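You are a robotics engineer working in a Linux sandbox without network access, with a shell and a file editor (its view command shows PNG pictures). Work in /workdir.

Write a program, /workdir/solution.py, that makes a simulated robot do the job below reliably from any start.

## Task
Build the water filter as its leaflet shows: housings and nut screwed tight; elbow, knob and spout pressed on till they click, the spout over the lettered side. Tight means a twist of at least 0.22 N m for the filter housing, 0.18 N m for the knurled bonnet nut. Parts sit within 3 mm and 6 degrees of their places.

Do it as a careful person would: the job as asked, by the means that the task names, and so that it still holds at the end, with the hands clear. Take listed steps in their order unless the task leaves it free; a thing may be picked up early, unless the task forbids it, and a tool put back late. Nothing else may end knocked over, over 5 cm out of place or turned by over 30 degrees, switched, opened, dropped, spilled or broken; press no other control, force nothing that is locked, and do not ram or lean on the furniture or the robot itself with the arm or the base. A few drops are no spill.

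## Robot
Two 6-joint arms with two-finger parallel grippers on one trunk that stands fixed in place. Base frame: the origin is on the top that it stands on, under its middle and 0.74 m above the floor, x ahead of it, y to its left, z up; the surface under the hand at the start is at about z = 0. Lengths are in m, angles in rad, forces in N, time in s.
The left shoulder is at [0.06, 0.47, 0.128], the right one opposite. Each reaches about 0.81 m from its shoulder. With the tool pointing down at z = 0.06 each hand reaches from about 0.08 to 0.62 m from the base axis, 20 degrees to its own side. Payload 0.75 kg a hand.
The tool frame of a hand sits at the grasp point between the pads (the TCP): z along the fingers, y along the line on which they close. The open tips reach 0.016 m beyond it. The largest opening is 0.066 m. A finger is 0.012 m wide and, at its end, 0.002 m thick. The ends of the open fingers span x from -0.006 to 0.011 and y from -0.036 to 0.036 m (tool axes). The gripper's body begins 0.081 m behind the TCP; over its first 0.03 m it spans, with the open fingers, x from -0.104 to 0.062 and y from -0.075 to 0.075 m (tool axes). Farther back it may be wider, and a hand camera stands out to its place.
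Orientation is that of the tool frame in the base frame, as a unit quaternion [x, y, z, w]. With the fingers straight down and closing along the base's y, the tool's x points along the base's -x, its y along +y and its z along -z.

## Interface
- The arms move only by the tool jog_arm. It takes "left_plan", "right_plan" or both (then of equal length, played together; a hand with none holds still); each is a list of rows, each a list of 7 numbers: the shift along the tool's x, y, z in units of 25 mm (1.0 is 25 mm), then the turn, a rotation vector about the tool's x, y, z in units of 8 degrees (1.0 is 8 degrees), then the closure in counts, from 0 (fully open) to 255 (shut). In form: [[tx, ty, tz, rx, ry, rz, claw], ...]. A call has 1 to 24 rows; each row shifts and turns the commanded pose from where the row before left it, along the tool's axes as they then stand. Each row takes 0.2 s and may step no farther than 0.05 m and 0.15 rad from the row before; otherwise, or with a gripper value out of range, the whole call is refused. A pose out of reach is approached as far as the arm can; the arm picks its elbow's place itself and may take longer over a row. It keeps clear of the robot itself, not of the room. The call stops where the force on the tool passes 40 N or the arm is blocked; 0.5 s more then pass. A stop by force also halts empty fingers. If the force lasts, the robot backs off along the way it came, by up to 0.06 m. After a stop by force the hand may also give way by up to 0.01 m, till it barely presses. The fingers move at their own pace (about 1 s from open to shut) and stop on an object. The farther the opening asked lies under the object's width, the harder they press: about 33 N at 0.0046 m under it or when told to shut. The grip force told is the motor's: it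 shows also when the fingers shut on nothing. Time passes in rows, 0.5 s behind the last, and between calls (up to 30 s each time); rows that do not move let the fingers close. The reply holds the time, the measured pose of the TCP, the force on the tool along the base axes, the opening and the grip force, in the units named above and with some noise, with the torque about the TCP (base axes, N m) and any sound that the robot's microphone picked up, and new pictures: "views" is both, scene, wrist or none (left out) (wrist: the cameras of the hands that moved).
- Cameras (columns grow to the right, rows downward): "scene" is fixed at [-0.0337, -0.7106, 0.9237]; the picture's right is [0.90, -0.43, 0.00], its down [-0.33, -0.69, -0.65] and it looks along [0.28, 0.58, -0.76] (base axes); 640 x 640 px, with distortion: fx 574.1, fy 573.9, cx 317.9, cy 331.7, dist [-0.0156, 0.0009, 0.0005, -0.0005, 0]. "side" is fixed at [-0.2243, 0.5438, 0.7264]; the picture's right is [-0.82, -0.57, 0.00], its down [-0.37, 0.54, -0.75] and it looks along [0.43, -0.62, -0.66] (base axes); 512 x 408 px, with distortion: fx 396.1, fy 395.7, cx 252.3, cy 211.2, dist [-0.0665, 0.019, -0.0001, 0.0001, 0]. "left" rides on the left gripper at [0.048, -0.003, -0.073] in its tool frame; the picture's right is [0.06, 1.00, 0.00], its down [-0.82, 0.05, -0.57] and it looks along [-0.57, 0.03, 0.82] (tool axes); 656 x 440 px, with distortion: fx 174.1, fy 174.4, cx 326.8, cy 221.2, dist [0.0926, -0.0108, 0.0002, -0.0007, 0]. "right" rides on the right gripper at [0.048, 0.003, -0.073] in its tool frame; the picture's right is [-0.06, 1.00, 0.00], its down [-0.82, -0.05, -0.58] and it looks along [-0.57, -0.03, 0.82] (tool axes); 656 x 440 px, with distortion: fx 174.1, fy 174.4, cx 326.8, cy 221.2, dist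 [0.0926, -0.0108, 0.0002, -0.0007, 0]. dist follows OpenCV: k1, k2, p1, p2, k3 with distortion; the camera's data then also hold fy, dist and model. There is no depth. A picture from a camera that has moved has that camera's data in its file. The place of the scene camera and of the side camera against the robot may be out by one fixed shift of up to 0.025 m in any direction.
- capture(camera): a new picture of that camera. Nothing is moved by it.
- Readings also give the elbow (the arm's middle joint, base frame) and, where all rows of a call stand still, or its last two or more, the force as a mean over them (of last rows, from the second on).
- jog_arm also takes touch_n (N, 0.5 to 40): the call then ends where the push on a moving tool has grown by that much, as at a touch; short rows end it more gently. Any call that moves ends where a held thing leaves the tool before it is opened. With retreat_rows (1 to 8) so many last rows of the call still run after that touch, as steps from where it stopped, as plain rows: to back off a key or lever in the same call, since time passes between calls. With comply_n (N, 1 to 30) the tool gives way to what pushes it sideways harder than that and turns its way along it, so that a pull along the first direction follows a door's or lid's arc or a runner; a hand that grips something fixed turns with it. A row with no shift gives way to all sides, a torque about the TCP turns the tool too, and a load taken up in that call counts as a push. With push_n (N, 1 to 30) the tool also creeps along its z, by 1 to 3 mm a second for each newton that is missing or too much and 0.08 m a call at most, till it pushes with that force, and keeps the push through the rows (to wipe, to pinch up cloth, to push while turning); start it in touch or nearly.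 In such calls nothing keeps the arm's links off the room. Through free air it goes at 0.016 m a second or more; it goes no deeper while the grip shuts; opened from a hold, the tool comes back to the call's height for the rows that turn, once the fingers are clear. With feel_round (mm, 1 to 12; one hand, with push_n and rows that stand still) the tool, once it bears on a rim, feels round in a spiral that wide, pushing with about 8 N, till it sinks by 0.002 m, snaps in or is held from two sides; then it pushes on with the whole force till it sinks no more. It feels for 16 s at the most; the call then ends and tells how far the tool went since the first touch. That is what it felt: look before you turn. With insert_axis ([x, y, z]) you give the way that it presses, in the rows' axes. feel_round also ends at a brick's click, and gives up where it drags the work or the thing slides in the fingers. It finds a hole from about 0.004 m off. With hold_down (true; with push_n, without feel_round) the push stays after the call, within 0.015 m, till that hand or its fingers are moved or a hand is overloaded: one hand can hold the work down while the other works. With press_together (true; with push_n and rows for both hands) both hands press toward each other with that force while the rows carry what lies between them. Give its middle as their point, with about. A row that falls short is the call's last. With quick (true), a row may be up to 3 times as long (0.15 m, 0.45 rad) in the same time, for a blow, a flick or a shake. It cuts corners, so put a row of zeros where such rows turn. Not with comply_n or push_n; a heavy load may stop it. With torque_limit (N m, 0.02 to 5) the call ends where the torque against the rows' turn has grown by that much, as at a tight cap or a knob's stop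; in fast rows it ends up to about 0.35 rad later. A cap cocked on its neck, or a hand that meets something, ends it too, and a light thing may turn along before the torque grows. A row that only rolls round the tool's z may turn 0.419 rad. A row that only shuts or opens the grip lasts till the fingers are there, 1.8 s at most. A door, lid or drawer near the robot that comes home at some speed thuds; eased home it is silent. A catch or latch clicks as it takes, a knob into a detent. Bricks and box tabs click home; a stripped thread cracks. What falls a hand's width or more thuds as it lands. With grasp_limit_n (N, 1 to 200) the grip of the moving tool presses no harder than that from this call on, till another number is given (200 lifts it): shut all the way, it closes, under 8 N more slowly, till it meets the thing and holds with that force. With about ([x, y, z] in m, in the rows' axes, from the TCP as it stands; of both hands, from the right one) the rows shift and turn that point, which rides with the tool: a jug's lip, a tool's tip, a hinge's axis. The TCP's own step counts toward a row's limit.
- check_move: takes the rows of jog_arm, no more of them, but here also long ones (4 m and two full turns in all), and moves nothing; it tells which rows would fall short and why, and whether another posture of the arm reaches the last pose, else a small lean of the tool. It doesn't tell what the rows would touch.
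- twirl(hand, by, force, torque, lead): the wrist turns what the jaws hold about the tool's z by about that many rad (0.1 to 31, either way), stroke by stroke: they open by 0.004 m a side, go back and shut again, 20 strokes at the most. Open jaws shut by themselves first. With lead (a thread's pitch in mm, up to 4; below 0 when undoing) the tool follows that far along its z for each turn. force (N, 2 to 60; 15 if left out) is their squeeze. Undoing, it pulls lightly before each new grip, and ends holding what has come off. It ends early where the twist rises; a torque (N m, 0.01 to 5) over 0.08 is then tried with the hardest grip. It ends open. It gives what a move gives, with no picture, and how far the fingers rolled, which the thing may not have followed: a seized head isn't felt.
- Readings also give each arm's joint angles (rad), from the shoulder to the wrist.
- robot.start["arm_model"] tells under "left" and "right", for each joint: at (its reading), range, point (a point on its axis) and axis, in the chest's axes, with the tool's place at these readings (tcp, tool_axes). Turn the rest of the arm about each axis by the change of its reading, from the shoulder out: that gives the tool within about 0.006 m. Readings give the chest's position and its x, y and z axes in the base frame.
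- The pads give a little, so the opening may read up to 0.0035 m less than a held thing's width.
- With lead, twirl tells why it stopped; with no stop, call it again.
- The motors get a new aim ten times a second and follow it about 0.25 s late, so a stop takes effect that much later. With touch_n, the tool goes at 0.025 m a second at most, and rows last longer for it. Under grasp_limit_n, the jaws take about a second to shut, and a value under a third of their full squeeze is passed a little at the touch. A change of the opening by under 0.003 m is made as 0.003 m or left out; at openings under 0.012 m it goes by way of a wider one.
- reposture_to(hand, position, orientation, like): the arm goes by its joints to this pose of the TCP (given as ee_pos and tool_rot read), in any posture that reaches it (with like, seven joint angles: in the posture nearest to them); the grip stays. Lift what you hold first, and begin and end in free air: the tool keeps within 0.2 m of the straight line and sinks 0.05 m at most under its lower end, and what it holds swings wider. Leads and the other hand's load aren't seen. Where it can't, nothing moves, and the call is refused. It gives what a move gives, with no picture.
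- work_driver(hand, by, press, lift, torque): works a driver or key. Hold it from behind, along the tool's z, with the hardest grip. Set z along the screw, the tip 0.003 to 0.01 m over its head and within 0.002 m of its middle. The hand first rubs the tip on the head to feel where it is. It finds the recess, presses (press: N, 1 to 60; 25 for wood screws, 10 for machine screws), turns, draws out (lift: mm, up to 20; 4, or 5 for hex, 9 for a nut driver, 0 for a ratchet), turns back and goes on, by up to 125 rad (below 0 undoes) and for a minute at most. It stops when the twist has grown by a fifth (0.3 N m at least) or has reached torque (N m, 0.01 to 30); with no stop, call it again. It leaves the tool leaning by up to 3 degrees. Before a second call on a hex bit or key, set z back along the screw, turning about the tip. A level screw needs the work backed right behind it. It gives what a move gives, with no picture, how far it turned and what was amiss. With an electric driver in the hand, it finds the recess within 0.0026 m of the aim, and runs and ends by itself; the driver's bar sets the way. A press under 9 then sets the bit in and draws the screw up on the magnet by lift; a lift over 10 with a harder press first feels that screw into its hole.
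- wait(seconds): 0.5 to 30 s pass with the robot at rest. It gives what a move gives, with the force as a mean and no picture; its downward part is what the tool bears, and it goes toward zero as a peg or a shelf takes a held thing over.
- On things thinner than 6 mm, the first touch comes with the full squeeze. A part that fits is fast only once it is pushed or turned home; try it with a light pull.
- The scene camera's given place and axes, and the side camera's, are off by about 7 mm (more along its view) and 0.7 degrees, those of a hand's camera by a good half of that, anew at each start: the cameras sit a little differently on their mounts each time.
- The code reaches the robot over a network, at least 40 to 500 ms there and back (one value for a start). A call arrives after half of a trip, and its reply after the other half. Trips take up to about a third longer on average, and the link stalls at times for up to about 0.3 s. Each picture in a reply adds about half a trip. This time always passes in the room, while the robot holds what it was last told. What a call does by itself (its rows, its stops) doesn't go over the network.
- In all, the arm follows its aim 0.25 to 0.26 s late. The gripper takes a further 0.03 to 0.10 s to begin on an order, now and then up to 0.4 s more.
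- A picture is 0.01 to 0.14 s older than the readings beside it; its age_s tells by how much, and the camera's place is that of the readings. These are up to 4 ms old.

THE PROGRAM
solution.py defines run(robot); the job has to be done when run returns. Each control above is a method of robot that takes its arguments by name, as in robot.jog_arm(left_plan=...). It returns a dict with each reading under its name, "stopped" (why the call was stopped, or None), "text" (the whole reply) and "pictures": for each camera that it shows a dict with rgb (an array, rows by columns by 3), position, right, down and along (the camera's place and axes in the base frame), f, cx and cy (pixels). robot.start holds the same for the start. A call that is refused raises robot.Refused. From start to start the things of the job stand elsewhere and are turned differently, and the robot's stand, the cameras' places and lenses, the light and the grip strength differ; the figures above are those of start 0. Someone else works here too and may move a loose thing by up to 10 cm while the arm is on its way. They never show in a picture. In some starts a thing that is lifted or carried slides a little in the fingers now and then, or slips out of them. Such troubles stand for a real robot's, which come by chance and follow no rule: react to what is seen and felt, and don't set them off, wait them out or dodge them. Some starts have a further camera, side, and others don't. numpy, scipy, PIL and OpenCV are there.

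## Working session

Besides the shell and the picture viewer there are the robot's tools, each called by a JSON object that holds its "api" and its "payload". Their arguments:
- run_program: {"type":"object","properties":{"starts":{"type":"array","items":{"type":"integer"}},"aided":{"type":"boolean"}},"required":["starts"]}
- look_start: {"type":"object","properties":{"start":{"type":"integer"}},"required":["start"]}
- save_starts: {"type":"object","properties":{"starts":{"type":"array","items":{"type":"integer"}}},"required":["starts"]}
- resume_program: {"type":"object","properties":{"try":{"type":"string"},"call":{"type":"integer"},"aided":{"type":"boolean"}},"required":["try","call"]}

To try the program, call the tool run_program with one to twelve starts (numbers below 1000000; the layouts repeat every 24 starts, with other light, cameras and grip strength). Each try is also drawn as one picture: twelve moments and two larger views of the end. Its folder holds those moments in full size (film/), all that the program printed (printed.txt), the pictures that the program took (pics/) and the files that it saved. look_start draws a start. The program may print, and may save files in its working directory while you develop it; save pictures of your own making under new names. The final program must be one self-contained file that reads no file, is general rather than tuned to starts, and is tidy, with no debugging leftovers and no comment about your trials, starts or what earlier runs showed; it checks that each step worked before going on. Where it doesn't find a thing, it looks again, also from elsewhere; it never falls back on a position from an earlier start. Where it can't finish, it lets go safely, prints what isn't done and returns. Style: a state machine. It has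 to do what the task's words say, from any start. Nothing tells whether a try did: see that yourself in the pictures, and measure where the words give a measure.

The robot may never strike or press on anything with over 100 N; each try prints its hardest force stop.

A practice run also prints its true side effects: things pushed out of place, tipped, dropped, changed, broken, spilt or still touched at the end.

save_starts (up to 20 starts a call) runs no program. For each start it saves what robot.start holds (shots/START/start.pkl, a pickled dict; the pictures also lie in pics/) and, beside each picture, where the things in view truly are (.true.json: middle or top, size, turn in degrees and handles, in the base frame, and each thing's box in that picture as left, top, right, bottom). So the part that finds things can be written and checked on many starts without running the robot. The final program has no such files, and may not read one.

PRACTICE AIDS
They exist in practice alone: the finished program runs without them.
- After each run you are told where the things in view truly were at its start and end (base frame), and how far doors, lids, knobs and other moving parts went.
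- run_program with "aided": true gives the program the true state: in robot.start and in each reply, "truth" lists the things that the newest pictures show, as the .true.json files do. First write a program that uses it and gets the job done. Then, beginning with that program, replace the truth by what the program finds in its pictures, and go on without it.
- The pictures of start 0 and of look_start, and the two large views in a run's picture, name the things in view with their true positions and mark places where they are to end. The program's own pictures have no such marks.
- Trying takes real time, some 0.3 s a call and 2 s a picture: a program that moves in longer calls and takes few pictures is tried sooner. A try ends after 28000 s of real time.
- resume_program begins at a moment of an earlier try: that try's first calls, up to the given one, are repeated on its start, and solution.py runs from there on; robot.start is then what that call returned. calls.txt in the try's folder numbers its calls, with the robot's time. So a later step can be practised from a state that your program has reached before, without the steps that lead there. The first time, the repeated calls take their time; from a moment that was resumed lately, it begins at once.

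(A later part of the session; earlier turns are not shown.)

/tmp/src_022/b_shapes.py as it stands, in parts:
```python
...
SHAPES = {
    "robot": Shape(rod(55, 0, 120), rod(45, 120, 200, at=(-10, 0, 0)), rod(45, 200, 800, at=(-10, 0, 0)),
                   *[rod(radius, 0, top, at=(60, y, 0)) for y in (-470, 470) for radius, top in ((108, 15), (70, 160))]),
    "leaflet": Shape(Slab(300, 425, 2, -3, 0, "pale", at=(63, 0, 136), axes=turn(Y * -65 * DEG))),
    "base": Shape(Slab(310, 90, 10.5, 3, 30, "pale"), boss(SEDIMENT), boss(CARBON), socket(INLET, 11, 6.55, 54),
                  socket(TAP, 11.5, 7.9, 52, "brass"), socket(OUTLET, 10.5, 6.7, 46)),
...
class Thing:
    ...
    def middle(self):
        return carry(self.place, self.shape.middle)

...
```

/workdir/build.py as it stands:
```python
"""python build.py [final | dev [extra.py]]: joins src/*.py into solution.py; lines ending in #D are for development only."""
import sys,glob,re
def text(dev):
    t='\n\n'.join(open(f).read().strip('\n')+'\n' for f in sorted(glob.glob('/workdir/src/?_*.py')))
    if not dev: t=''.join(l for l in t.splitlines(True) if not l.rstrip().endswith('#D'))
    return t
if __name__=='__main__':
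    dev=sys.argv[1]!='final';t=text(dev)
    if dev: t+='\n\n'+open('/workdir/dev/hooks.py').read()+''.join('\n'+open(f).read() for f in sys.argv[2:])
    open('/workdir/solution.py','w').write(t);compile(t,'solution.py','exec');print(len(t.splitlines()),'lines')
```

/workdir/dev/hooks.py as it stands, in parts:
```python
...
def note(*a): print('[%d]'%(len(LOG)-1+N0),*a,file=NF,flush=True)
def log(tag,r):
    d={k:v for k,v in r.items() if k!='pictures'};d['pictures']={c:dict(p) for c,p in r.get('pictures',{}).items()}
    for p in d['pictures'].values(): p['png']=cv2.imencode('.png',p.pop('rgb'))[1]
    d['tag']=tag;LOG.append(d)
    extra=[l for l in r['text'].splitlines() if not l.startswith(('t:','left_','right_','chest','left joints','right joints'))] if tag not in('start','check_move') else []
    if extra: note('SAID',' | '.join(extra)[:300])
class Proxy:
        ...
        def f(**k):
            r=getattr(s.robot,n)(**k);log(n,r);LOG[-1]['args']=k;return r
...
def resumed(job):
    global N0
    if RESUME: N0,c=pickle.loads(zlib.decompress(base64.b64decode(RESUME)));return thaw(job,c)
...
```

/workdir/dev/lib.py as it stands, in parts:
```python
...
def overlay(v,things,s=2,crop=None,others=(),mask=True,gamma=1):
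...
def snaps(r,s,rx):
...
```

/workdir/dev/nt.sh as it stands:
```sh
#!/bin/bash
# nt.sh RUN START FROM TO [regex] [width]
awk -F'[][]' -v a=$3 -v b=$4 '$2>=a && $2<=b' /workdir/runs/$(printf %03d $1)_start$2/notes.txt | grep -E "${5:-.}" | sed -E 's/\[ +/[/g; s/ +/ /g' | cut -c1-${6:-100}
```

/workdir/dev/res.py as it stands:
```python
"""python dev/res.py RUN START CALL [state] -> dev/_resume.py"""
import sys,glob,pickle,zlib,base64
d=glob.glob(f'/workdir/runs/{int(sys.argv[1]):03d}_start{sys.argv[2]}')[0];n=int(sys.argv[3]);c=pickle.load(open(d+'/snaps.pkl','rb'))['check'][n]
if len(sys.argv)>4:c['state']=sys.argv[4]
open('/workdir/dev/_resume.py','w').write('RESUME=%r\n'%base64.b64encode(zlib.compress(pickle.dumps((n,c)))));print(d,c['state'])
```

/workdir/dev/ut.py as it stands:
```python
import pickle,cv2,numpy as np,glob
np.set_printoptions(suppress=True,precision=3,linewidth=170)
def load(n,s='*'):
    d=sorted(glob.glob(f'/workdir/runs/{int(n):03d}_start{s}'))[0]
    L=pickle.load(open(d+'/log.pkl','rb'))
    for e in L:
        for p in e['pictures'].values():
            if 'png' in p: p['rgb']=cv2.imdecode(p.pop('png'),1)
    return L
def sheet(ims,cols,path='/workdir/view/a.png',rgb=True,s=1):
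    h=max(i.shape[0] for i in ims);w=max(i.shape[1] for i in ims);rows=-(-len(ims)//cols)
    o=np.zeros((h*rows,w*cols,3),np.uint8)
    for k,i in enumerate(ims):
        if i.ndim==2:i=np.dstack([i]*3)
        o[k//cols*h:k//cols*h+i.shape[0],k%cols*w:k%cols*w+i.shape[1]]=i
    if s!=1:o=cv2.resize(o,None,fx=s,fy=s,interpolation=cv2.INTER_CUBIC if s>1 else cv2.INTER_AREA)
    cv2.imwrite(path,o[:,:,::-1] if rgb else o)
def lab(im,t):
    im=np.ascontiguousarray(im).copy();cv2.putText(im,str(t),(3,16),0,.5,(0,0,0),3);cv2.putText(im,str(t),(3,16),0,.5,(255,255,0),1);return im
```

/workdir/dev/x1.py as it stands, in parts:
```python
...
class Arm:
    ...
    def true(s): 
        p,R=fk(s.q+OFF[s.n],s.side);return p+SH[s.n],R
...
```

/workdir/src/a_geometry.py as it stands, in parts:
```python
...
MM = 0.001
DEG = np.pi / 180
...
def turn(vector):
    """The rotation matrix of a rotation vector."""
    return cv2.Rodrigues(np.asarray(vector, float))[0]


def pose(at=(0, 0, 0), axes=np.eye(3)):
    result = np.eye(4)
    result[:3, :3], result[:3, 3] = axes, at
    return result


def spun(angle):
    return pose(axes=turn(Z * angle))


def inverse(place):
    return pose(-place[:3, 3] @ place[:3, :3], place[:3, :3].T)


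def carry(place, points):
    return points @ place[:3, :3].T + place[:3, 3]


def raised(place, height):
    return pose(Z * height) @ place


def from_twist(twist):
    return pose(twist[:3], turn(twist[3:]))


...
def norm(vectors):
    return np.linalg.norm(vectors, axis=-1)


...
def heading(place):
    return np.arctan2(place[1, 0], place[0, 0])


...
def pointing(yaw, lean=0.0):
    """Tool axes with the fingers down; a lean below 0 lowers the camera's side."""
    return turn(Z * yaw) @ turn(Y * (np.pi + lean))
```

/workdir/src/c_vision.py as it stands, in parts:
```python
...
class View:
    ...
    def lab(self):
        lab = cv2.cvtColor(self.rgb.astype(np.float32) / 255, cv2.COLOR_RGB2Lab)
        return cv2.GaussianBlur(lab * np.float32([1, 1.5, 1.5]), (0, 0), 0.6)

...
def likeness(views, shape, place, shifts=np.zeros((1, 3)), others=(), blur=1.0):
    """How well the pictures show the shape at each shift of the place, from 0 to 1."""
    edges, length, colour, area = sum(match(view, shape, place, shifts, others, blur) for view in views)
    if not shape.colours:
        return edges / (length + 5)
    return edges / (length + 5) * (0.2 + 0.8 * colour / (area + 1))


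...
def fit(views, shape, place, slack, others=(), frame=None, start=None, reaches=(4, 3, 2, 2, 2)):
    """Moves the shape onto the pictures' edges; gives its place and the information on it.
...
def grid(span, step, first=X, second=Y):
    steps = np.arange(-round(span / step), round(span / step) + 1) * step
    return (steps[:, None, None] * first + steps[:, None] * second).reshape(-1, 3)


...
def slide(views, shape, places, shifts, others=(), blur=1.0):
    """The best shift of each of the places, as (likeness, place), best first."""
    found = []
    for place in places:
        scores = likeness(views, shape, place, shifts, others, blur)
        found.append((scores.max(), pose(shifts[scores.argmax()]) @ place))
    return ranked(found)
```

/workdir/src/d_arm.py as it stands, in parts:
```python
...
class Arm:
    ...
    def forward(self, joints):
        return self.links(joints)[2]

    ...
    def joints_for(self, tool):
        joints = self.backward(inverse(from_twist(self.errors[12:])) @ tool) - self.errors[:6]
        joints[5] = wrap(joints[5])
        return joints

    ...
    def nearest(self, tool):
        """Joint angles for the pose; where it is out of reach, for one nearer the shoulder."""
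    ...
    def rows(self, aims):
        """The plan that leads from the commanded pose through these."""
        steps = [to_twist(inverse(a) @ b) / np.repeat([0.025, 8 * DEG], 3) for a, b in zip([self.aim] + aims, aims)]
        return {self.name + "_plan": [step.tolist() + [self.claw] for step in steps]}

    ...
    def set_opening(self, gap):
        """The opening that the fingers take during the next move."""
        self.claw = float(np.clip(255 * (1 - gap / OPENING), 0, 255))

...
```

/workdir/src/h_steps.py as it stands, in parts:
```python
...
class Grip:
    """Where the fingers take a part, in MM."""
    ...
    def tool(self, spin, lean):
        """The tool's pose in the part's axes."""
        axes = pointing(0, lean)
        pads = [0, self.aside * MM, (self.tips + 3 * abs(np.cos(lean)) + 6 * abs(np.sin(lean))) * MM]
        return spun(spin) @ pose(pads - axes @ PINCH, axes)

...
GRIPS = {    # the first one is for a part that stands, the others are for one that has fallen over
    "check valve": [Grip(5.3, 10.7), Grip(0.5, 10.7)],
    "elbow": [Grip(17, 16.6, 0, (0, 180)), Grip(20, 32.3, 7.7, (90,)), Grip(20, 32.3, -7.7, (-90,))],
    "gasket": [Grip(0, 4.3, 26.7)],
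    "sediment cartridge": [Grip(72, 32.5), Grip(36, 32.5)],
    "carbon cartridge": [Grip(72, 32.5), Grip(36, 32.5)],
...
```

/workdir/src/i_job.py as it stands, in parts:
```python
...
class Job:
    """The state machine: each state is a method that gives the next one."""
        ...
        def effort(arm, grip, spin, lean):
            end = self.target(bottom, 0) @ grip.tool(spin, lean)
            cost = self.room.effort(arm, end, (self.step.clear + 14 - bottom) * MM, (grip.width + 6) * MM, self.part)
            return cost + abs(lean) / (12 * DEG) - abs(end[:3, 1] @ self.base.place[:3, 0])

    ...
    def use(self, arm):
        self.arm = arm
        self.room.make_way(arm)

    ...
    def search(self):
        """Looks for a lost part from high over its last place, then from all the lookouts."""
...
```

```bash
cd /workdir && dev/nt.sh 23 31 200 320 'base moved' 100; cd dev; export OMP_NUM_THREADS=1; cat > fv.py <<'E'
"""python fv.py RUN START regex [scale cols]: full views with all things"""
from lib import *
s=float(sys.argv[4]) if len(sys.argv)>4 else 1
ims=[lab(overlay(v,[p]+[t for t in T if t is not p and t.kind not in('robot','leaflet')],s,None,T,mask=False,gamma=.9),v.name) for v,p,T in snaps(*sys.argv[1:4])]
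sheet(ims,min(len(ims),int(sys.argv[5]) if len(sys.argv)>5 else 2))
E
python fv.py 23 31 'cartridge near #241' 2
```

```text
[201] base moved [-0.1 -0.3 -0.2 3.7 0.5 0.7] [0.596]
[213] base moved [0.9 0.4 -0.3 1. 1.3 4.1] [0.588]
[215] base moved [-0.3 -0.1 -0. 1.5 -0.2 -0.3] [0.585]
[227] base moved [0.1 0.4 0.1 -3.4 -1. -0. ] [0.616]
[228] base moved [0.1 -0.1 -0.1 -2.6 -0.4 -0. ] [0.634]
[239] base moved [0.4 0. 0.1 1. 1. -0.3] [0.525]
[241] base moved [-2.3 -3. 1.4 0.5 -0.7 16.6] [0.486]
[270] base moved [0.9 0.6 0.5 2.6 1.9 -1.1] [0.458]
[272] base moved [-1. -0.9 1. 0.3 1.1 6.9] [0.444]
[303] base moved [2.7 3.1 -2. 1.1 2.4 -17.5] [0.49]
[305] base moved [-0.6 0.3 -0.4 -2.5 -0.9 -4.5] [0.511]
[318] base moved [-0.1 -0.4 0. 0.8 -1. 1. ] [0.535]
```

View /workdir/view/a.png

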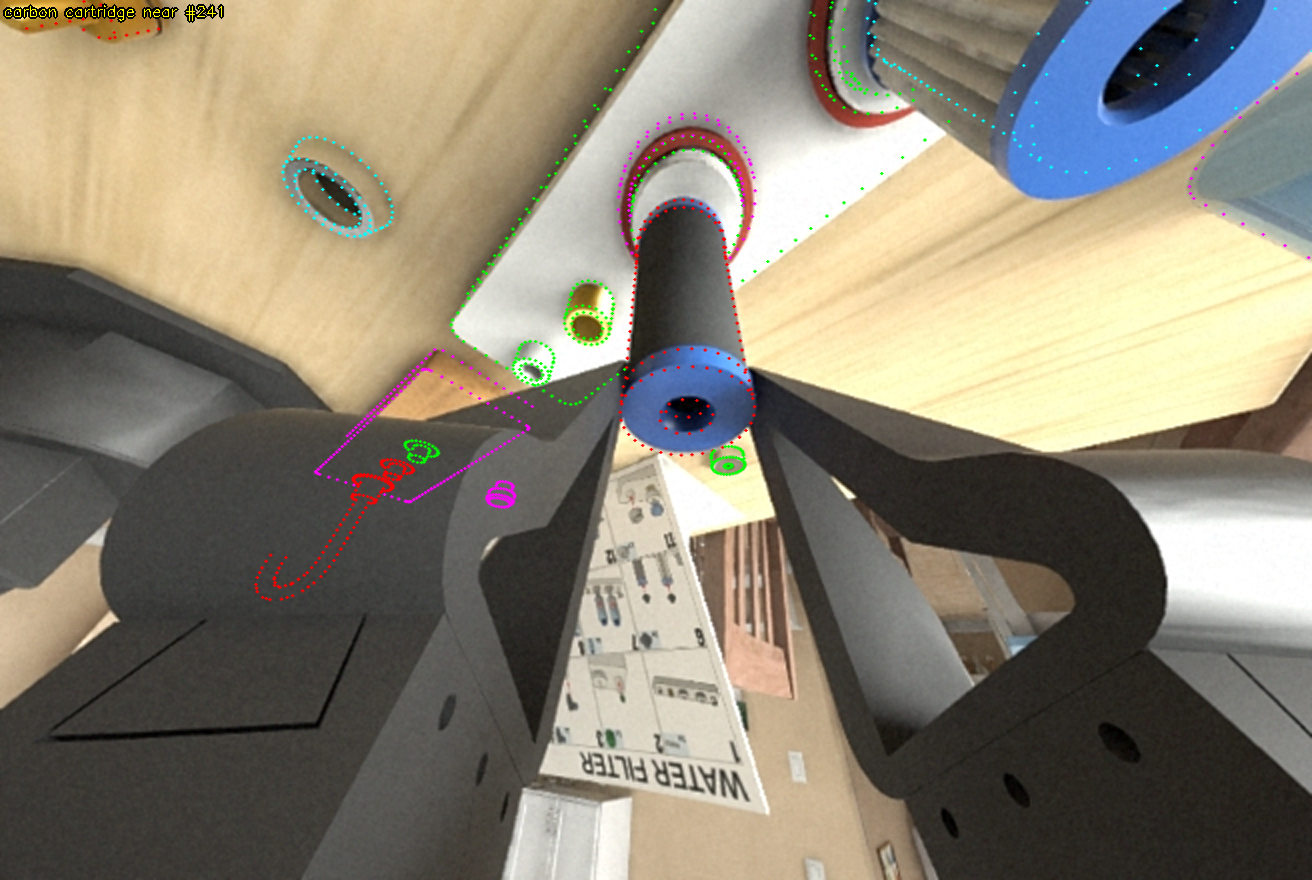

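```bash
cd /workdir/dev; export OMP_NUM_THREADS=1 OPENBLAS_NUM_THREADS=1; cat > bt.py <<'E'
"""base tracking from perturbed starts: how often it lands off the best optimum"""
from lib import *
import multiprocessing as mp
SL=(4,4,1,.15,.15,2);S=SHAPES['base']
def old(v,last,O):
    _,st=slide([v],S,[last@spun(a*DEG) for a in(-2,0,2)],grid(8*MM,2*MM),O,2.)[0];return fit([v],S,last,SL,O,start=st,reaches=(6,4,3,2,2))[0]
def new(v,last,O):
    sts=[p for _,p in slide([v],S,[last@spun(a*DEG) for a in(-2,-1,0,1,2)],grid(8*MM,2*MM),O,2.)[:2]]
    return slide([v],S,[fit([v],S,last,SL,O,start=st,reaches=r)[0] for st,r in zip([last]+sts,((4,3,2,2),(6,4,3,2,2),(4,3,2,2)))],np.zeros((1,3)),O)[0][1]
def new2(v,last,O):
    sts=[p for _,p in slide([v],S,[raised(last,h*MM)@spun(a*DEG) for a in(-2,-1,0,1,2) for h in(-1.5,1.5)],grid(8*MM,1.33*MM),O,1.)[:3]]
    return slide([v],S,[fit([v],S,last,SL,O,start=st)[0] for st in [last]+sts],np.zeros((1,3)),O)[0][1]
def one(s):
    R=[];rng=np.random.default_rng(s)
    for v,p,T in snaps(23,s,'near'):
        b=[t for t in T if t.kind=='base'][0];O=[t for t in T if t is not b];x=X*carry(inverse(b.place),p.middle())[0]+Z*.05
        F=[[f(v,l,O) for f in(old,new,new2)] for l in [b.place@from_twist(rng.normal(size=6)*[1.5*MM,1.5*MM,MM,.002,.002,.006]) for _ in range(3)]]
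        sc=np.array([[likeness([v],S,q,others=O)[0] for q in r] for r in F]);P=np.array([[carry(q,x) for q in r] for r in F]);best=P.reshape(-1,3)[sc.argmax()]
        R.append(np.c_[norm((P-best)[...,:2])/MM,sc.max()-sc])
        if '#241' in v.name: print(sc,R[-1])
    return np.vstack(R)
R=np.vstack(mp.Pool(2).map(one,[25,31,35,36,38]));print(len(R));print((R[:,:3]>1).mean(0),(R[:,:3]>2).mean(0),R.mean(0),R.max(0))
E
time python bt.py
```

```text
[[0.453 0.457 0.507]
 [0.472 0.476 0.516]
 [0.471 0.473 0.512]] [[3.419 3.349 0.434 0.063 0.059 0.009]
 [1.784 1.561 0.    0.044 0.04  0.   ]
 [2.076 2.82  0.491 0.045 0.043 0.004]]
198
[0.177 0.116 0.045] [0.086 0.061 0.02 ] [0.641 0.509 0.319 0.017 0.01  0.004] [7.934 7.978 7.939 0.186 0.087 0.039]
real	1m10.854s
user	1m55.764s
sys	0m0.531s
```

```bash
cd /workdir/dev; export OMP_NUM_THREADS=1 OPENBLAS_NUM_THREADS=1; sed -i "s/if '#241' in v.name: print(sc,R\[-1\])/if R[-1][:,2].max()>1: print(s,v.name,sc[:,2],R[-1][:,2],norm((best-carry(b.place,x))[:2])\/MM)/" bt.py; python bt.py
```

```text
31 carbon cartridge near #305 [0.508 0.513 0.518] [1.365 1.31  0.981] 1.4305021730333263
31 housing near #437 [0.739 0.725 0.726] [0.009 7.939 7.366] 6.84530601432734
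198
[0.177 0.116 0.045] [0.086 0.061 0.02 ] [0.641 0.509 0.319 0.017 0.01  0.004] [7.934 7.978 7.939 0.186 0.087 0.039]
```

```bash
cd /workdir/dev; export OMP_NUM_THREADS=1 OPENBLAS_NUM_THREADS=1; python -u bt.py; ./nt.sh 23 31 430 445 'base moved|TRUE|peck' 130;  python fv.py 23 31 'housing (near|over)' 1
```

```text
31 carbon cartridge near #305 [0.508 0.513 0.518] [1.365 1.31  0.981] 1.4305021730333263
31 housing near #437 [0.739 0.725 0.726] [0.009 7.939 7.366] 6.84530601432734
35 sediment cartridge near #215 [0.584 0.591 0.582] [2.001 0.    2.083] 2.021700170684298
35 housing near #450 [0.65 0.65 0.65] [0.922 1.007 0.845] 0.9194391641063601
38 collar near #781 [0.447 0.451 0.479] [1.718 1.814 0.   ] 1.2148630729306198
198
[0.177 0.116 0.045] [0.086 0.061 0.02 ] [0.641 0.509 0.319 0.017 0.01  0.004] [7.934 7.978 7.939 0.186 0.087 0.039]
[431] TRUE at [-184.4 158.2 65. ] [0.0, 0.13] yaw -25.0 tilt 0 | mine [-184.9 157.4 63.9] 0 | base [0.185, -0.054] -86.0
[432] TRUE shut [-184.4 158.2 65. ] [0.0, 0.13] yaw -25.0 tilt 0 | mine [-184.7 157.2 63.9] 0 | base [0.185, -0.054] -86.0
[434] base moved [-2.7 0.5 0.6 1.1 -0.5 -0.3] [0.735]
[434] TRUE over [0.6 -6.1 226. ] [0.16, 0.291] yaw -51.0 tilt 1 | mine [2.9 -5.3 225.4] 1 | base [0.185, -0.054] -86.0
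[437] base moved [1.1 -0. 0. -0. -0.1 -1.1] [0.726]
[437] TRUE near [10. -0.7 119. ] [0.05, 0.187] yaw -51.0 tilt 6 | mine [5.7 -2.2 117.9] 1 | base [0.185, -0.054] -86.0
[441] peck [-1. -0.3 46. ] [0.3 2.2 45.2] [1.7 -11.1 5.9]
[442] peck [-1. -0.3 46. ] [-3. -0.8 41.6] [2.6 -12.5 5.1]
```

View /workdir/view/a.png

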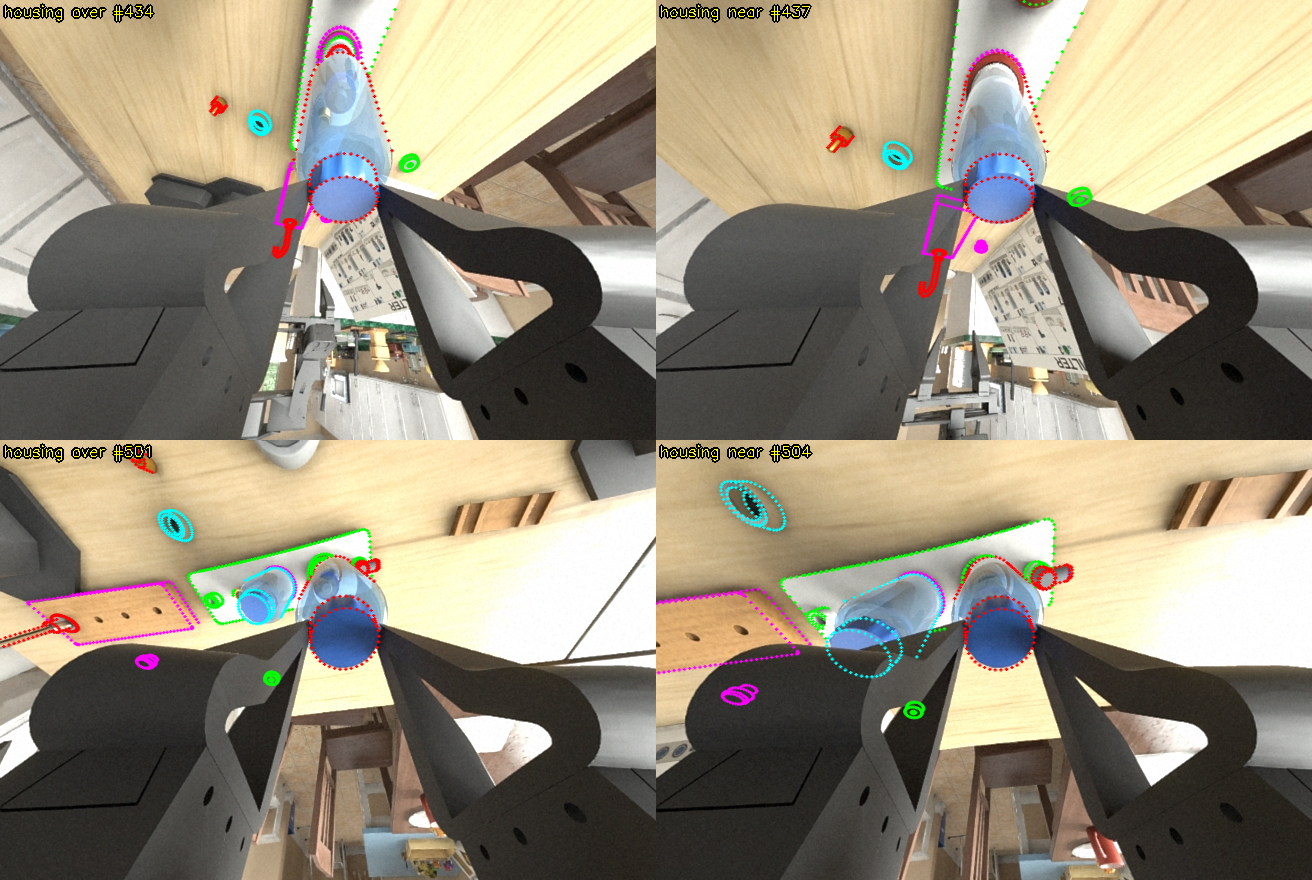

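```bash
cd /workdir; n=$(grep "== choose_grip valve core" runs/023_start36/notes.txt | head -1 | awk -F'[][]' '{print $2}'); echo $n; dev/nt.sh 23 36 $n $((n+60)) 'CHECK|TROUBLE' 170 | head -8; grep -E "PLAN valve core" runs/023_*/notes.txt; cd dev; cat > _t.py <<'E'
from lib import *
import json
for k in('valve core','check valve','spout collar','red gasket','gooseneck'):
  r=[]
  for s in range(24):
    for f in glob.glob(f'/workdir/shots/{s}/pics/*.true.json'):
        for t in json.load(open(f))['things']:
            if k in t['name']: c=np.array(t['centre'][:2]);r.append((round(min(norm(c-[.06,.47]),norm(c-[.06,-.47]))*1e3),s,round(norm(c)*1e3)))
  r=set(r);print(k,[x[:2] for x in sorted(r)[:6]],'mast',sorted((x[2],x[1]) for x in r)[:5])
c=pickle.load(open('/workdir/runs/023_start36/snaps.pkl','rb'))['check'];n=[k for k in c if c[k]['state']=='choose_grip' and c[k]['job']['step'][1]==10][0];c=c[n]
L=pickle.load(open('/workdir/runs/023_start36/log.pkl','rb'));job=Job(types.SimpleNamespace(start=L[0]))
for t,p in zip(job.room.things,c['places']):t.place=p
for a,d in zip(job.arms,c['arms']):a.errors=d['errors'][1]
p=job.todo[10][1];a=job.arms[1];print(n,p.place[:3,3]);out=np.arctan2(*(p.place[:3,3]-a.shoulder)[1::-1])
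for lean in range(-50,51,10):
    print('%4d'%lean,' '.join('%3.0f'%min(job.room.effort(a,pose(p.place[:3,3])@GRIPS[p.kind][0].tool(out+y*DEG,lean*DEG),.035,.032,p),999) for y in range(-90,270,15)))
E
python _t.py
```

```text
495
[497] CHECK right hand would fall short: row 9, 10, 11, 12, 13 (row 9: the arm would meet the robot's body; short by 0.072 m and 0.0 rad; another postur
[498] CHECK right hand would fall short: row 9, 10, 11, 12, 13 (row 9: the arm would meet the robot's body; short by 0.072 m and 0.0 rad; no clear postu
[499] CHECK right hand would fall short: row 9, 10, 11, 12, 13 (row 9: the arm would meet the robot's body; short by 0.071 m and 0.0 rad; no clear postu
[500] CHECK right hand would fall short: row 9, 10, 11, 12, 13 (row 9: the arm would meet the robot's body; short by 0.075 m and 0.0 rad; no clear postu
[501] CHECK right hand would fall short: row 9, 10, 11, 12, 13 (row 9: the arm would meet the robot's body; short by 0.071 m and 0.0 rad; no clear postu
[502] CHECK right hand would fall short: row 9, 10, 11, 12, 13 (row 9: the arm would meet the robot's body; short by 0.075 m and 0.0 rad; no clear postu
[503] CHECK right hand would fall short: row 9, 10, 11, 12, 13 (row 9: the arm would meet the robot's body; short by 0.068 m and 0.0 rad; no clear postu
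[504] CHECK right hand would fall short: row 9, 10, 11, 12, 13 (row 9: the arm would meet the robot's body; short by 0.075 m and 0.0 rad; no clear postu
runs/023_start31/notes.txt:[566] PLAN valve core right 2.1 tips 12 lean -10 yaws 90 94 rest False
runs/023_start35/notes.txt:[509] PLAN valve core right 3.4 tips 12 lean -30 yaws -105 30 rest False
runs/023_start35/notes.txt:[547] PLAN valve core right 7.2 tips 8 lean -60 yaws 43 45 rest (array([ 318., -142.,    1.]), 8)
runs/023_start35/notes.txt:[585] PLAN valve core right 2.1 tips 12 lean -10 yaws 0 75 rest False
runs/023_start38/notes.txt:[558] PLAN valve core right 2.3 tips 12 lean -10 yaws -135 79 rest False
valve core [(114, 1), (115, 12), (119, 10), (135, 11), (135, 19), (138, 3)] mast [(193, 7), (203, 6), (215, 17), (216, 5), (239, 23)]
check valve [(296, 6), (297, 8), (298, 7), (304, 14), (313, 12), (318, 5)] mast [(73, 9), (76, 23), (88, 11), (88, 20), (93, 22)]
spout collar [(177, 14), (189, 23), (202, 1), (205, 15), (208, 3), (208, 8)] mast [(161, 20), (166, 21), (167, 10), (173, 2), (174, 18)]
red gasket [(135, 21), (137, 14), (139, 5), (139, 6), (142, 13), (147, 19)] mast [(110, 9), (118, 17), (127, 15), (145, 18), (151, 20)]
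gooseneck [(124, 7), (129, 22), (133, 23), (144, 12), (146, 17), (151, 2)] mast [(473, 22), (483, 4), (489, 10), (498, 8), (498, 17)]
495 [ 0.099 -0.358 -0.   ]
 -50  28 105 164 226 999 999 999 999 999 226 164 105  28  17  17 999 999 999 999 999   1   2   7   7
 -40  63 123 165 224 999 999 999 999 999 224 165 123  63   9   7   1 999 999 999   1   1   1   7   9
 -30  93 126 165 208 176 999 999 999 176 208 165 126  93  37   8   5  13 999 999   6  13   5   8  37
 -20 111 125 164 164 122 183 183 183 122 164 164 125 111  78  22  41  51 999 999  51  51  41  22  78
 -10 111 124 146 119  99 135 130 135  99 119 146 124 111 110  72  52  96 104 999 104  96  52  72 110
   0 111 123 106  55  60  72  64  72  60  55 106 123 111 125 116  68 130 153 999 153 130  68 116 125
  10 112 103  61   5  23  26  17  26  23   5  61 103 112 126 152 131 132 210 999 210 132 131 152 126
  20 109  69  11   4   2   2   1   2   2   4  11  69 109 126 164 176 144 222 999 222 144 176 164 126
  30  88  27   5   1   1   1   1   1   1   1   5  27  88 126 164 216 187 999 999 999 187 216 164 126
  40  56  12   7   1   1   1   0   1   1   1   7  12  56 120 164 224 999 999 999 999 999 224 164 120
  50  46  44  44  44  10  12  15   9  15  39  25  11  21 100 165 224 999 999 999 999 999 224 165 100
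```

```bash
cd /workdir; grep CHECK runs/023_start36/notes.txt | sed -E 's/.*short by ([0-9.]+) m.*/\1/' | sort | uniq -c | tr '\n' ' '; cat > dev/_y.py <<'E'
def main(job):
    resumed(job);a=job.arms[1];p=job.todo[0][1];job.use(a);c=p.place[:3,3];out=np.arctan2(*(c-a.shoulder)[1::-1]);msgs=set()
    for tips,gap in((12,.066),(12,.025),(34,.02)):
        a.set_opening(gap);note('MAP',tips,gap)
        for lean in (-60,-50,-40,-30,0,20,30,40,50,60):
            r=[]
            for y in ((-60,-30,0,30,60) if lean>=0 else (120,150,160,200,210,240)):
                tool=pose(c)@Grip(tips,14).tool(out+y*DEG,lean*DEG)
                way=list(np.linspace(a.joints,a.nearest(raised(tool,.12)),6))+[a.nearest(tool)]
                t=a.robot.robot.check_move(**a.rows([a.forward(q) for q in way]))['text'];m=re.search(r'short by ([0-9.]+) m',t);r.append('%3d%s'%(float(m[1])*1000,'*' if 'another' in t else ' ') if m else '  . ')
                if 'another' in t: msgs.add(t[t.index('another'):])
            note('MAP','%4d'%lean,*r)
    note('MAP',list(msgs)[:2])
E
python dev/res.py 23 36 495; python build.py dev dev/_resume.py dev/_y.py
```

```text
      1 0.005       2 0.006       1 0.007       1 0.012       2 0.068      27 0.07      22 0.071      22 0.072      29 0.073      30 0.074      60 0.075      34 0.076      18 0.077       2 0.078       2 0.079 /workdir/runs/023_start36 choose_grip
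2023 lines
```

{"api": "resume_program", "payload": {"try": "023_start36", "call": 495, "aided": true}}

```text
start 36: the program ran to its end; ended at 1089 s after 163 calls; force stops 0; side effects: none; picture: runs/024_start36/film.png
truly, at the start (base frame, m): filter base middle [0.18, -0.042, 0.028], turned -79.0 degrees; green check valve middle [0.048, 0.157, 0.006], turned -60.0 degrees; red gasket middle [0.112, 0.324, 0.014], turned -60.0 degrees; pleated sediment cartridge middle [0.234, 0.188, 0.043], turned -91.0 degrees; cartridge stopper middle [0.226, -0.398, 0.024], turned -90.0 degrees; red gasket middle [0.158, 0.244, 0.014], turned -60.0 degrees; carbon cartridge middle [0.354, 0.167, 0.043], turned -86.0 degrees; cartridge stopper middle [0.225, -0.448, 0.024], turned -90.0 degrees; brass valve core middle [0.092, -0.36, 0.023], turned -64.0 degrees; spout collar middle [0.025, -0.217, 0.008], turned -66.0 degrees; inlet elbow middle [0.226, -0.33, 0.029], turned -90.0 degrees; filter housing middle [0.365, 0.065, 0.065], turned -113.0 degrees; filter housing middle [0.408, 0.291, 0.065], turned -124.0 degrees; knurled bonnet nut middle [0.272, -0.249, 0.007], turned -113.0 degrees; blue tap knob middle [0.345, -0.292, 0.012], turned -107.0 degrees; gooseneck spout middle [0.199, -0.506, 0.072], turned -91.0 degrees
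truly, at the end (base frame, m): filter base middle [0.18, -0.042, 0.028], turned -79.0 degrees; green check valve middle [0.155, 0.09, 0.036], turned 23.0 degrees; red gasket middle [0.182, -0.051, 0.032], turned 6.0 degrees; pleated sediment cartridge middle [0.166, 0.033, 0.087], turned -20.0 degrees; cartridge stopper middle [0.183, -0.05, 0.131], turned -96.0 degrees; red gasket middle [0.166, 0.033, 0.032], turned -173.0 degrees; carbon cartridge middle [0.182, -0.05, 0.087], turned 84.0 degrees; cartridge stopper middle [0.166, 0.033, 0.131], turned 70.0 degrees; brass valve core middle [0.092, -0.36, 0.023], turned -64.0 degrees; spout collar middle [0.025, -0.217, 0.008], turned -66.0 degrees; inlet elbow middle [0.154, 0.098, 0.061], turned -80.0 degrees; filter housing middle [0.182, -0.05, 0.1], turned 178.0 degrees; filter housing middle [0.166, 0.033, 0.1], turned -88.0 degrees; knurled bonnet nut middle [0.272, -0.249, 0.007], turned -113.0 degrees; blue tap knob middle [0.345, -0.292, 0.012], turned -107.0 degrees; gooseneck spout middle [0.199, -0.505, 0.072], turned -91.0 degrees
```

```bash
cd /workdir; grep MAP runs/024_start36/notes.txt | cut -d' ' -f3- | cut -c1-400 | pr -3 -t -w 130 | head -14; tail -1 runs/024_start36/notes.txt | cut -c1-500
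```

```text
12 0.066				    -60	 72   68   66	72   72	  68	       -60  51	 45   44   50	50   47
 -60  72   68	66   72	  72   68	    -50	 73   68   67	74   74	  69	       -50  51	 46   45   52	52   48
 -50  73   68	67   74	  74   69	    -40	 75   70   70	75   75	  72	       -40  52	 47   47   53	53   51
 -40  75   70	70   75	  75   72	    -30	 75   71   71	76   76	  74	       -30  52	 49   49   54	54   52
 -30  75   71	71   76	  76   74	      0	 78   73   80	79   79		      	 0  56	 51   58   57	57
   0  78   73	80   79	  79		     20	 75   71   72	77   74		      	20  53	 48   50   53	52
  20  75   71	72   77	  74		     30	 72   69   68	74   73		      	30  51	 47   46   53	51
  30  72   69	68   74	  73		     40	 72   68   63	70   71		      	40  50	 46   40   48	50
  40  72   68	63   70	  71		     50	 71   67   61*	69   69		      	50  50	 45   36   47	46
  50  71   67	61*  69	  69		     60	 71   65   54*	67   67		      	60  49	 44   33   45	46
  60  71   65	54*  67	  67		   34 0.02				      ['another posture of the arm reaches the l
12 0.025
[496] MAP ['another posture of the arm reaches the last pose)']
```

```bash
cd /workdir; cat > dev/_y.py <<'E'
def main(job):
    resumed(job);a=job.arms[1];job.use(a);p=job.todo[0][1]
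    note('MAP raw',a.forward(a.joints_for(p.place@Grip(12,14).tool(1.2-heading(p.place),50*DEG)))[:3,3],(p.place@Grip(12,14).tool(1.2-heading(p.place),50*DEG))[:3,3])
    a.errors=a.errors*0
    def edge(out,z,y,lean):
        u=turn(Z*out*DEG)[:,0];T=lambda r:pose(a.shoulder*[1,1,0]+u*r+Z*z,pointing((out+y)*DEG,lean*DEG))
        way=list(np.linspace(a.joints,a.nearest(T(.22)),6))+[a.nearest(T(.07))]
        t=a.robot.robot.check_move(**a.rows([a.forward(q) for q in way]))['text'];m=re.search(r'row (\d+): ([^;]*); short by ([0-9.]+) m',t)
        return '%3d%s'%(70+float(m[3])*1000,' ' if 'body' in m[2] and m[1]=='7' else '?') if m else '  . '
    a.set_opening(.03)
    for out in(70,90,45,0,110):
        for y,lean in ((0,0),(0,30),(0,45),(0,60),(160,-45),(-90,0))[:6 if out==70 else 3]:
            note('MAP',out,y,lean,':',*[edge(out,z,y,lean) for z in(.015,.03,.045,.06,.08,.1,.12)])
E
python build.py dev dev/_resume.py dev/_y.py
```

```text
2023 lines
```

{"api": "resume_program", "payload": {"try": "023_start36", "call": 495, "aided": true}}

```text
start 36: the program ran to its end; ended at 1073 s after 127 calls; force stops 0; side effects: none; picture: runs/025_start36/film.png
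truly, at the start (base frame, m): filter base middle [0.18, -0.042, 0.028], turned -79.0 degrees; green check valve middle [0.048, 0.157, 0.006], turned -60.0 degrees; red gasket middle [0.112, 0.324, 0.014], turned -60.0 degrees; pleated sediment cartridge middle [0.234, 0.188, 0.043], turned -91.0 degrees; cartridge stopper middle [0.226, -0.398, 0.024], turned -90.0 degrees; red gasket middle [0.158, 0.244, 0.014], turned -60.0 degrees; carbon cartridge middle [0.354, 0.167, 0.043], turned -86.0 degrees; cartridge stopper middle [0.225, -0.448, 0.024], turned -90.0 degrees; brass valve core middle [0.092, -0.36, 0.023], turned -64.0 degrees; spout collar middle [0.025, -0.217, 0.008], turned -66.0 degrees; inlet elbow middle [0.226, -0.33, 0.029], turned -90.0 degrees; filter housing middle [0.365, 0.065, 0.065], turned -113.0 degrees; filter housing middle [0.408, 0.291, 0.065], turned -124.0 degrees; knurled bonnet nut middle [0.272, -0.249, 0.007], turned -113.0 degrees; blue tap knob middle [0.345, -0.292, 0.012], turned -107.0 degrees; gooseneck spout middle [0.199, -0.506, 0.072], turned -91.0 degrees
truly, at the end (base frame, m): filter base middle [0.18, -0.042, 0.028], turned -79.0 degrees; red gasket middle [0.182, -0.051, 0.032], turned 6.0 degrees; pleated sediment cartridge middle [0.166, 0.033, 0.087], turned -20.0 degrees; cartridge stopper middle [0.183, -0.05, 0.131], turned -96.0 degrees; red gasket middle [0.166, 0.033, 0.032], turned -173.0 degrees; carbon cartridge middle [0.182, -0.05, 0.087], turned 84.0 degrees; cartridge stopper middle [0.166, 0.033, 0.131], turned 70.0 degrees; brass valve core middle [0.092, -0.36, 0.023], turned -64.0 degrees; spout collar middle [0.025, -0.217, 0.008], turned -66.0 degrees; inlet elbow middle [0.154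, 0.098, 0.061], turned -80.0 degrees; filter housing middle [0.182, -0.05, 0.1], turned 178.0 degrees; filter housing middle [0.166, 0.033, 0.1], turned -88.0 degrees; knurled bonnet nut middle [0.272, -0.249, 0.007], turned -113.0 degrees; blue tap knob middle [0.345, -0.292, 0.012], turned -107.0 degrees; gooseneck spout middle [0.199, -0.505, 0.072], turned -91.0 degrees; fittings rack middle [0.225, -0.413, 0.011], turned -90.0 degrees
```

```bash
cd /workdir; grep MAP runs/025_start36/notes.txt | cut -d' ' -f3- | cut -c1-400
```

```text
raw [ 0.103 -0.354  0.032] [ 0.103 -0.348  0.025]
70 0 0 : 155  136  129  125  122  120    . 
70 0 30 : 115  120  126  126  126  118   75 
70 0 45 : 111  121  128  128  128  113    . 
70 0 60 : 111  128  128  128  128   81    . 
70 160 -45 : 127  132  137  137  137  128   77 
70 -90 0 : 179  174  170  162  153  141  102 
90 0 0 : 166  137  134  127  124  120    . 
90 0 30 : 115  120  128  128  128  125    . 
90 0 45 : 111  122  128  128  128  120    . 
45 0 0 : 137  137  130  127  124  122    . 
45 0 30 : 119  123  129  129  129  100    . 
45 0 45 : 116  126  132  132  132   99    . 
0 0 0 : 138  138  131  127  124  119    . 
0 0 30 : 115  121  127  129  127  115    . 
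0 0 45 : 111  122  129  129  129  118    . 
110 0 0 : 171  135  131  125  120  118    . 
110 0 30 : 113  118  128  128  128  123    . 
110 0 45 : 110  120  126  126  126  119    . 
```

```bash
cd /workdir; dev/nt.sh 23 39 0 45 'found' 150 | cut -d' ' -f3- | tail -7 | tr '\n' ';'; echo; dev/nt.sh 23 39 38 565 'TROUBLE|STUDY|TRUE (stu|hov|shut|down)|PLAN|SAID|watch|== search' 165 | sed 's/| base.*//' | head -50
```

```text
valve core 0.48 [46. -248. -0.];stopper 0.47 [251. -433. 14.];stopper 0.21 [238. -476. 14.];elbow 0.23 [286. -504. 11.];spout 0.35 [252. -437. 7.];bonnet nut 0.66 [332. -252. -0.];collar 0.66 [129. -278. 0.];
[38] == search check valve t 67.6 real 247 cpu 73 MB 306
[98] STUDY spout 0.31 (array([255., -454., 71.]), 0)
[98] TRUE studied [476.9 38.7 21. ] [-0.012, 0.053] yaw -66.0 tilt 89 | mine [393.4 61.5 71.2] 0 
[98] == search check valve t 273.0 real 480 cpu 135 MB 318
[160] STUDY elbow 0.31 (array([243., -467., 30.]), 80)
[160] TRUE studied [406.5 50.2 30. ] [0.02, 0.041] yaw 198.0 tilt 90 | mine [406.7 49.8 30.2] 80 
[160] == search check valve t 483.8 real 764 cpu 258 MB 338
[238] STUDY stopper 0.44 (array([287., -509., 33.]), 52)
[238] TRUE studied [446.9 97.7 33. ] [0.012, 0.054] yaw -54.0 tilt 48 | mine [447.7 95.9 33. ] 52 
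[241] PLAN check valve left 3.3 tips 5.3 lean 20 yaws 15 -17 rest False
[242] TRUE hover [-85. -116. 6.] [0.0, 0.012] yaw 38.0 tilt 0 | mine [-86.2 -115.8 6.3] 0 
[249] TRUE shut [-84. -116. 6.] [0.0, 0.012] yaw 38.0 tilt 0 | mine [-84.8 -115.4 6.3] 0 
[277] STUDY elbow 0.3 (array([243., -467., 31.]), 87)
[277] TRUE studied [406.5 50.2 30. ] [0.02, 0.041] yaw 198.0 tilt 90 | mine [406.7 50.1 31. ] 87 
[279] PLAN elbow right 13.7 tips 20 lean 68 yaws 17 -90 rest (array([368., 55., 2.]), 15)
[281] TRUE hover [406.5 50.2 30. ] [0.02, 0.041] yaw 198.0 tilt 90 | mine [406.3 49.4 31.4] 87 
[281] watch spout 0.1
[281] TROUBLE a spout has been moved
[285] == search elbow t 791.0 real 1077 cpu 331 MB 352
[319] STUDY spout 0.41 (array([227., -538., 24.]), 91)
[319] TRUE studied [476.9 38.7 21. ] [-0.012, 0.053] yaw -66.0 tilt 89 | mine [478.7 37.2 23.9] 91 
[319] == search elbow t 937.0 real 1246 cpu 400 MB 352
[355] SAID right hand out of reach, approached as far as the arm can: row 10 (row 10: the arm would meet the robot's body; short by 0.002 m and 0.07 rad)
[369] STUDY elbow 0.33 (array([243., -466., 31.]), 90)
[369] TRUE studied [406.5 50.2 30. ] [0.02, 0.041] yaw 198.0 tilt 90 | mine [406.4 50. 30.5] 90 
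[376] STUDY elbow 0.33 (array([243., -466., 31.]), 91)
[376] TRUE studied [406.5 50.2 30. ] [0.02, 0.041] yaw 198.0 tilt 90 | mine [406.4 50. 30.8] 91 
[378] PLAN elbow right 16.1 tips 20 lean -98 yaws -163 45 rest (array([378., -113., 4.]), 38)
[380] TRUE hover [406.5 50.2 30. ] [0.02, 0.041] yaw 198.0 tilt 90 | mine [406.8 49.9 30.8] 91 
[386] TRUE shut [406.5 51.2 31. ] [0.02, 0.041] yaw 199.0 tilt 90 | mine [407.1 50. 30.7] 91 
[389] TRUE down [33.9 174.3 44. ] [0.024, 0.063] yaw 47.0 tilt 37 | mine [33.8 173.4 43.4] 37 
[397] == search elbow t 1232.0 real 1592 cpu 524 MB 352
[399] SAID right hand out of reach, approached as far as the arm can: row 5 (row 5: the arm can't take that pose from this posture; short by 0.006 m and 0.017 rad)
[399] TROUBLE row 1 steps farther than a row can; nothing moved
[403] == search elbow t 1237.7 real 1596 cpu 524 MB 352
[470] SAID right hand out of reach, approached as far as the arm can: row 2 (row 2: the arm would meet the robot's body; short by 0.006 m and 0.07 rad)
[470] TROUBLE row 1 steps farther than a row can; nothing moved
[473] SAID right hand out of reach, approached as far as the arm can: row 1 (row 1: the arm would meet the robot's body; short by 0.004 m and 0.017 rad)
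[474] == search elbow t 1398.6 real 1837 cpu 633 MB 398
[492] SAID right hand out of reach, approached as far as the arm can: row 16 (row 16: the arm would meet the robot's body; short by 0.011 m and 0.105 rad)
[497] SAID right hand out of reach, approached as far as the arm can: row 1 (row 1: the arm would meet the robot's body; short by 0.017 m and 0.105 rad)
[497] TROUBLE row 1 steps farther than a row can; nothing moved
[501] == search elbow t 1479.2 real 1960 cpu 701 MB 398
[519] SAID right hand out of reach, approached as far as the arm can: row 17 (row 17: the arm would meet the robot's body; short by 0.011 m and 0.105 rad)
[524] SAID right hand out of reach, approached as far as the arm can: row 1 (row 1: the arm would meet the robot's body; short by 0.017 m and 0.105 rad)
[524] TROUBLE row 1 steps farther than a row can; nothing moved
[528] == search elbow t 1560.0 real 2091 cpu 773 MB 398
[546] SAID right hand out of reach, approached as far as the arm can: row 16 (row 16: the arm would meet the robot's body; short by 0.011 m and 0.105 rad)
[555] SAID right hand out of reach, approached as far as the arm can: row 2 (row 2: the arm would meet the robot's body; short by 0.0 m and 0.105 rad)
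[555] TROUBLE row 1 steps farther than a row can; nothing moved
```

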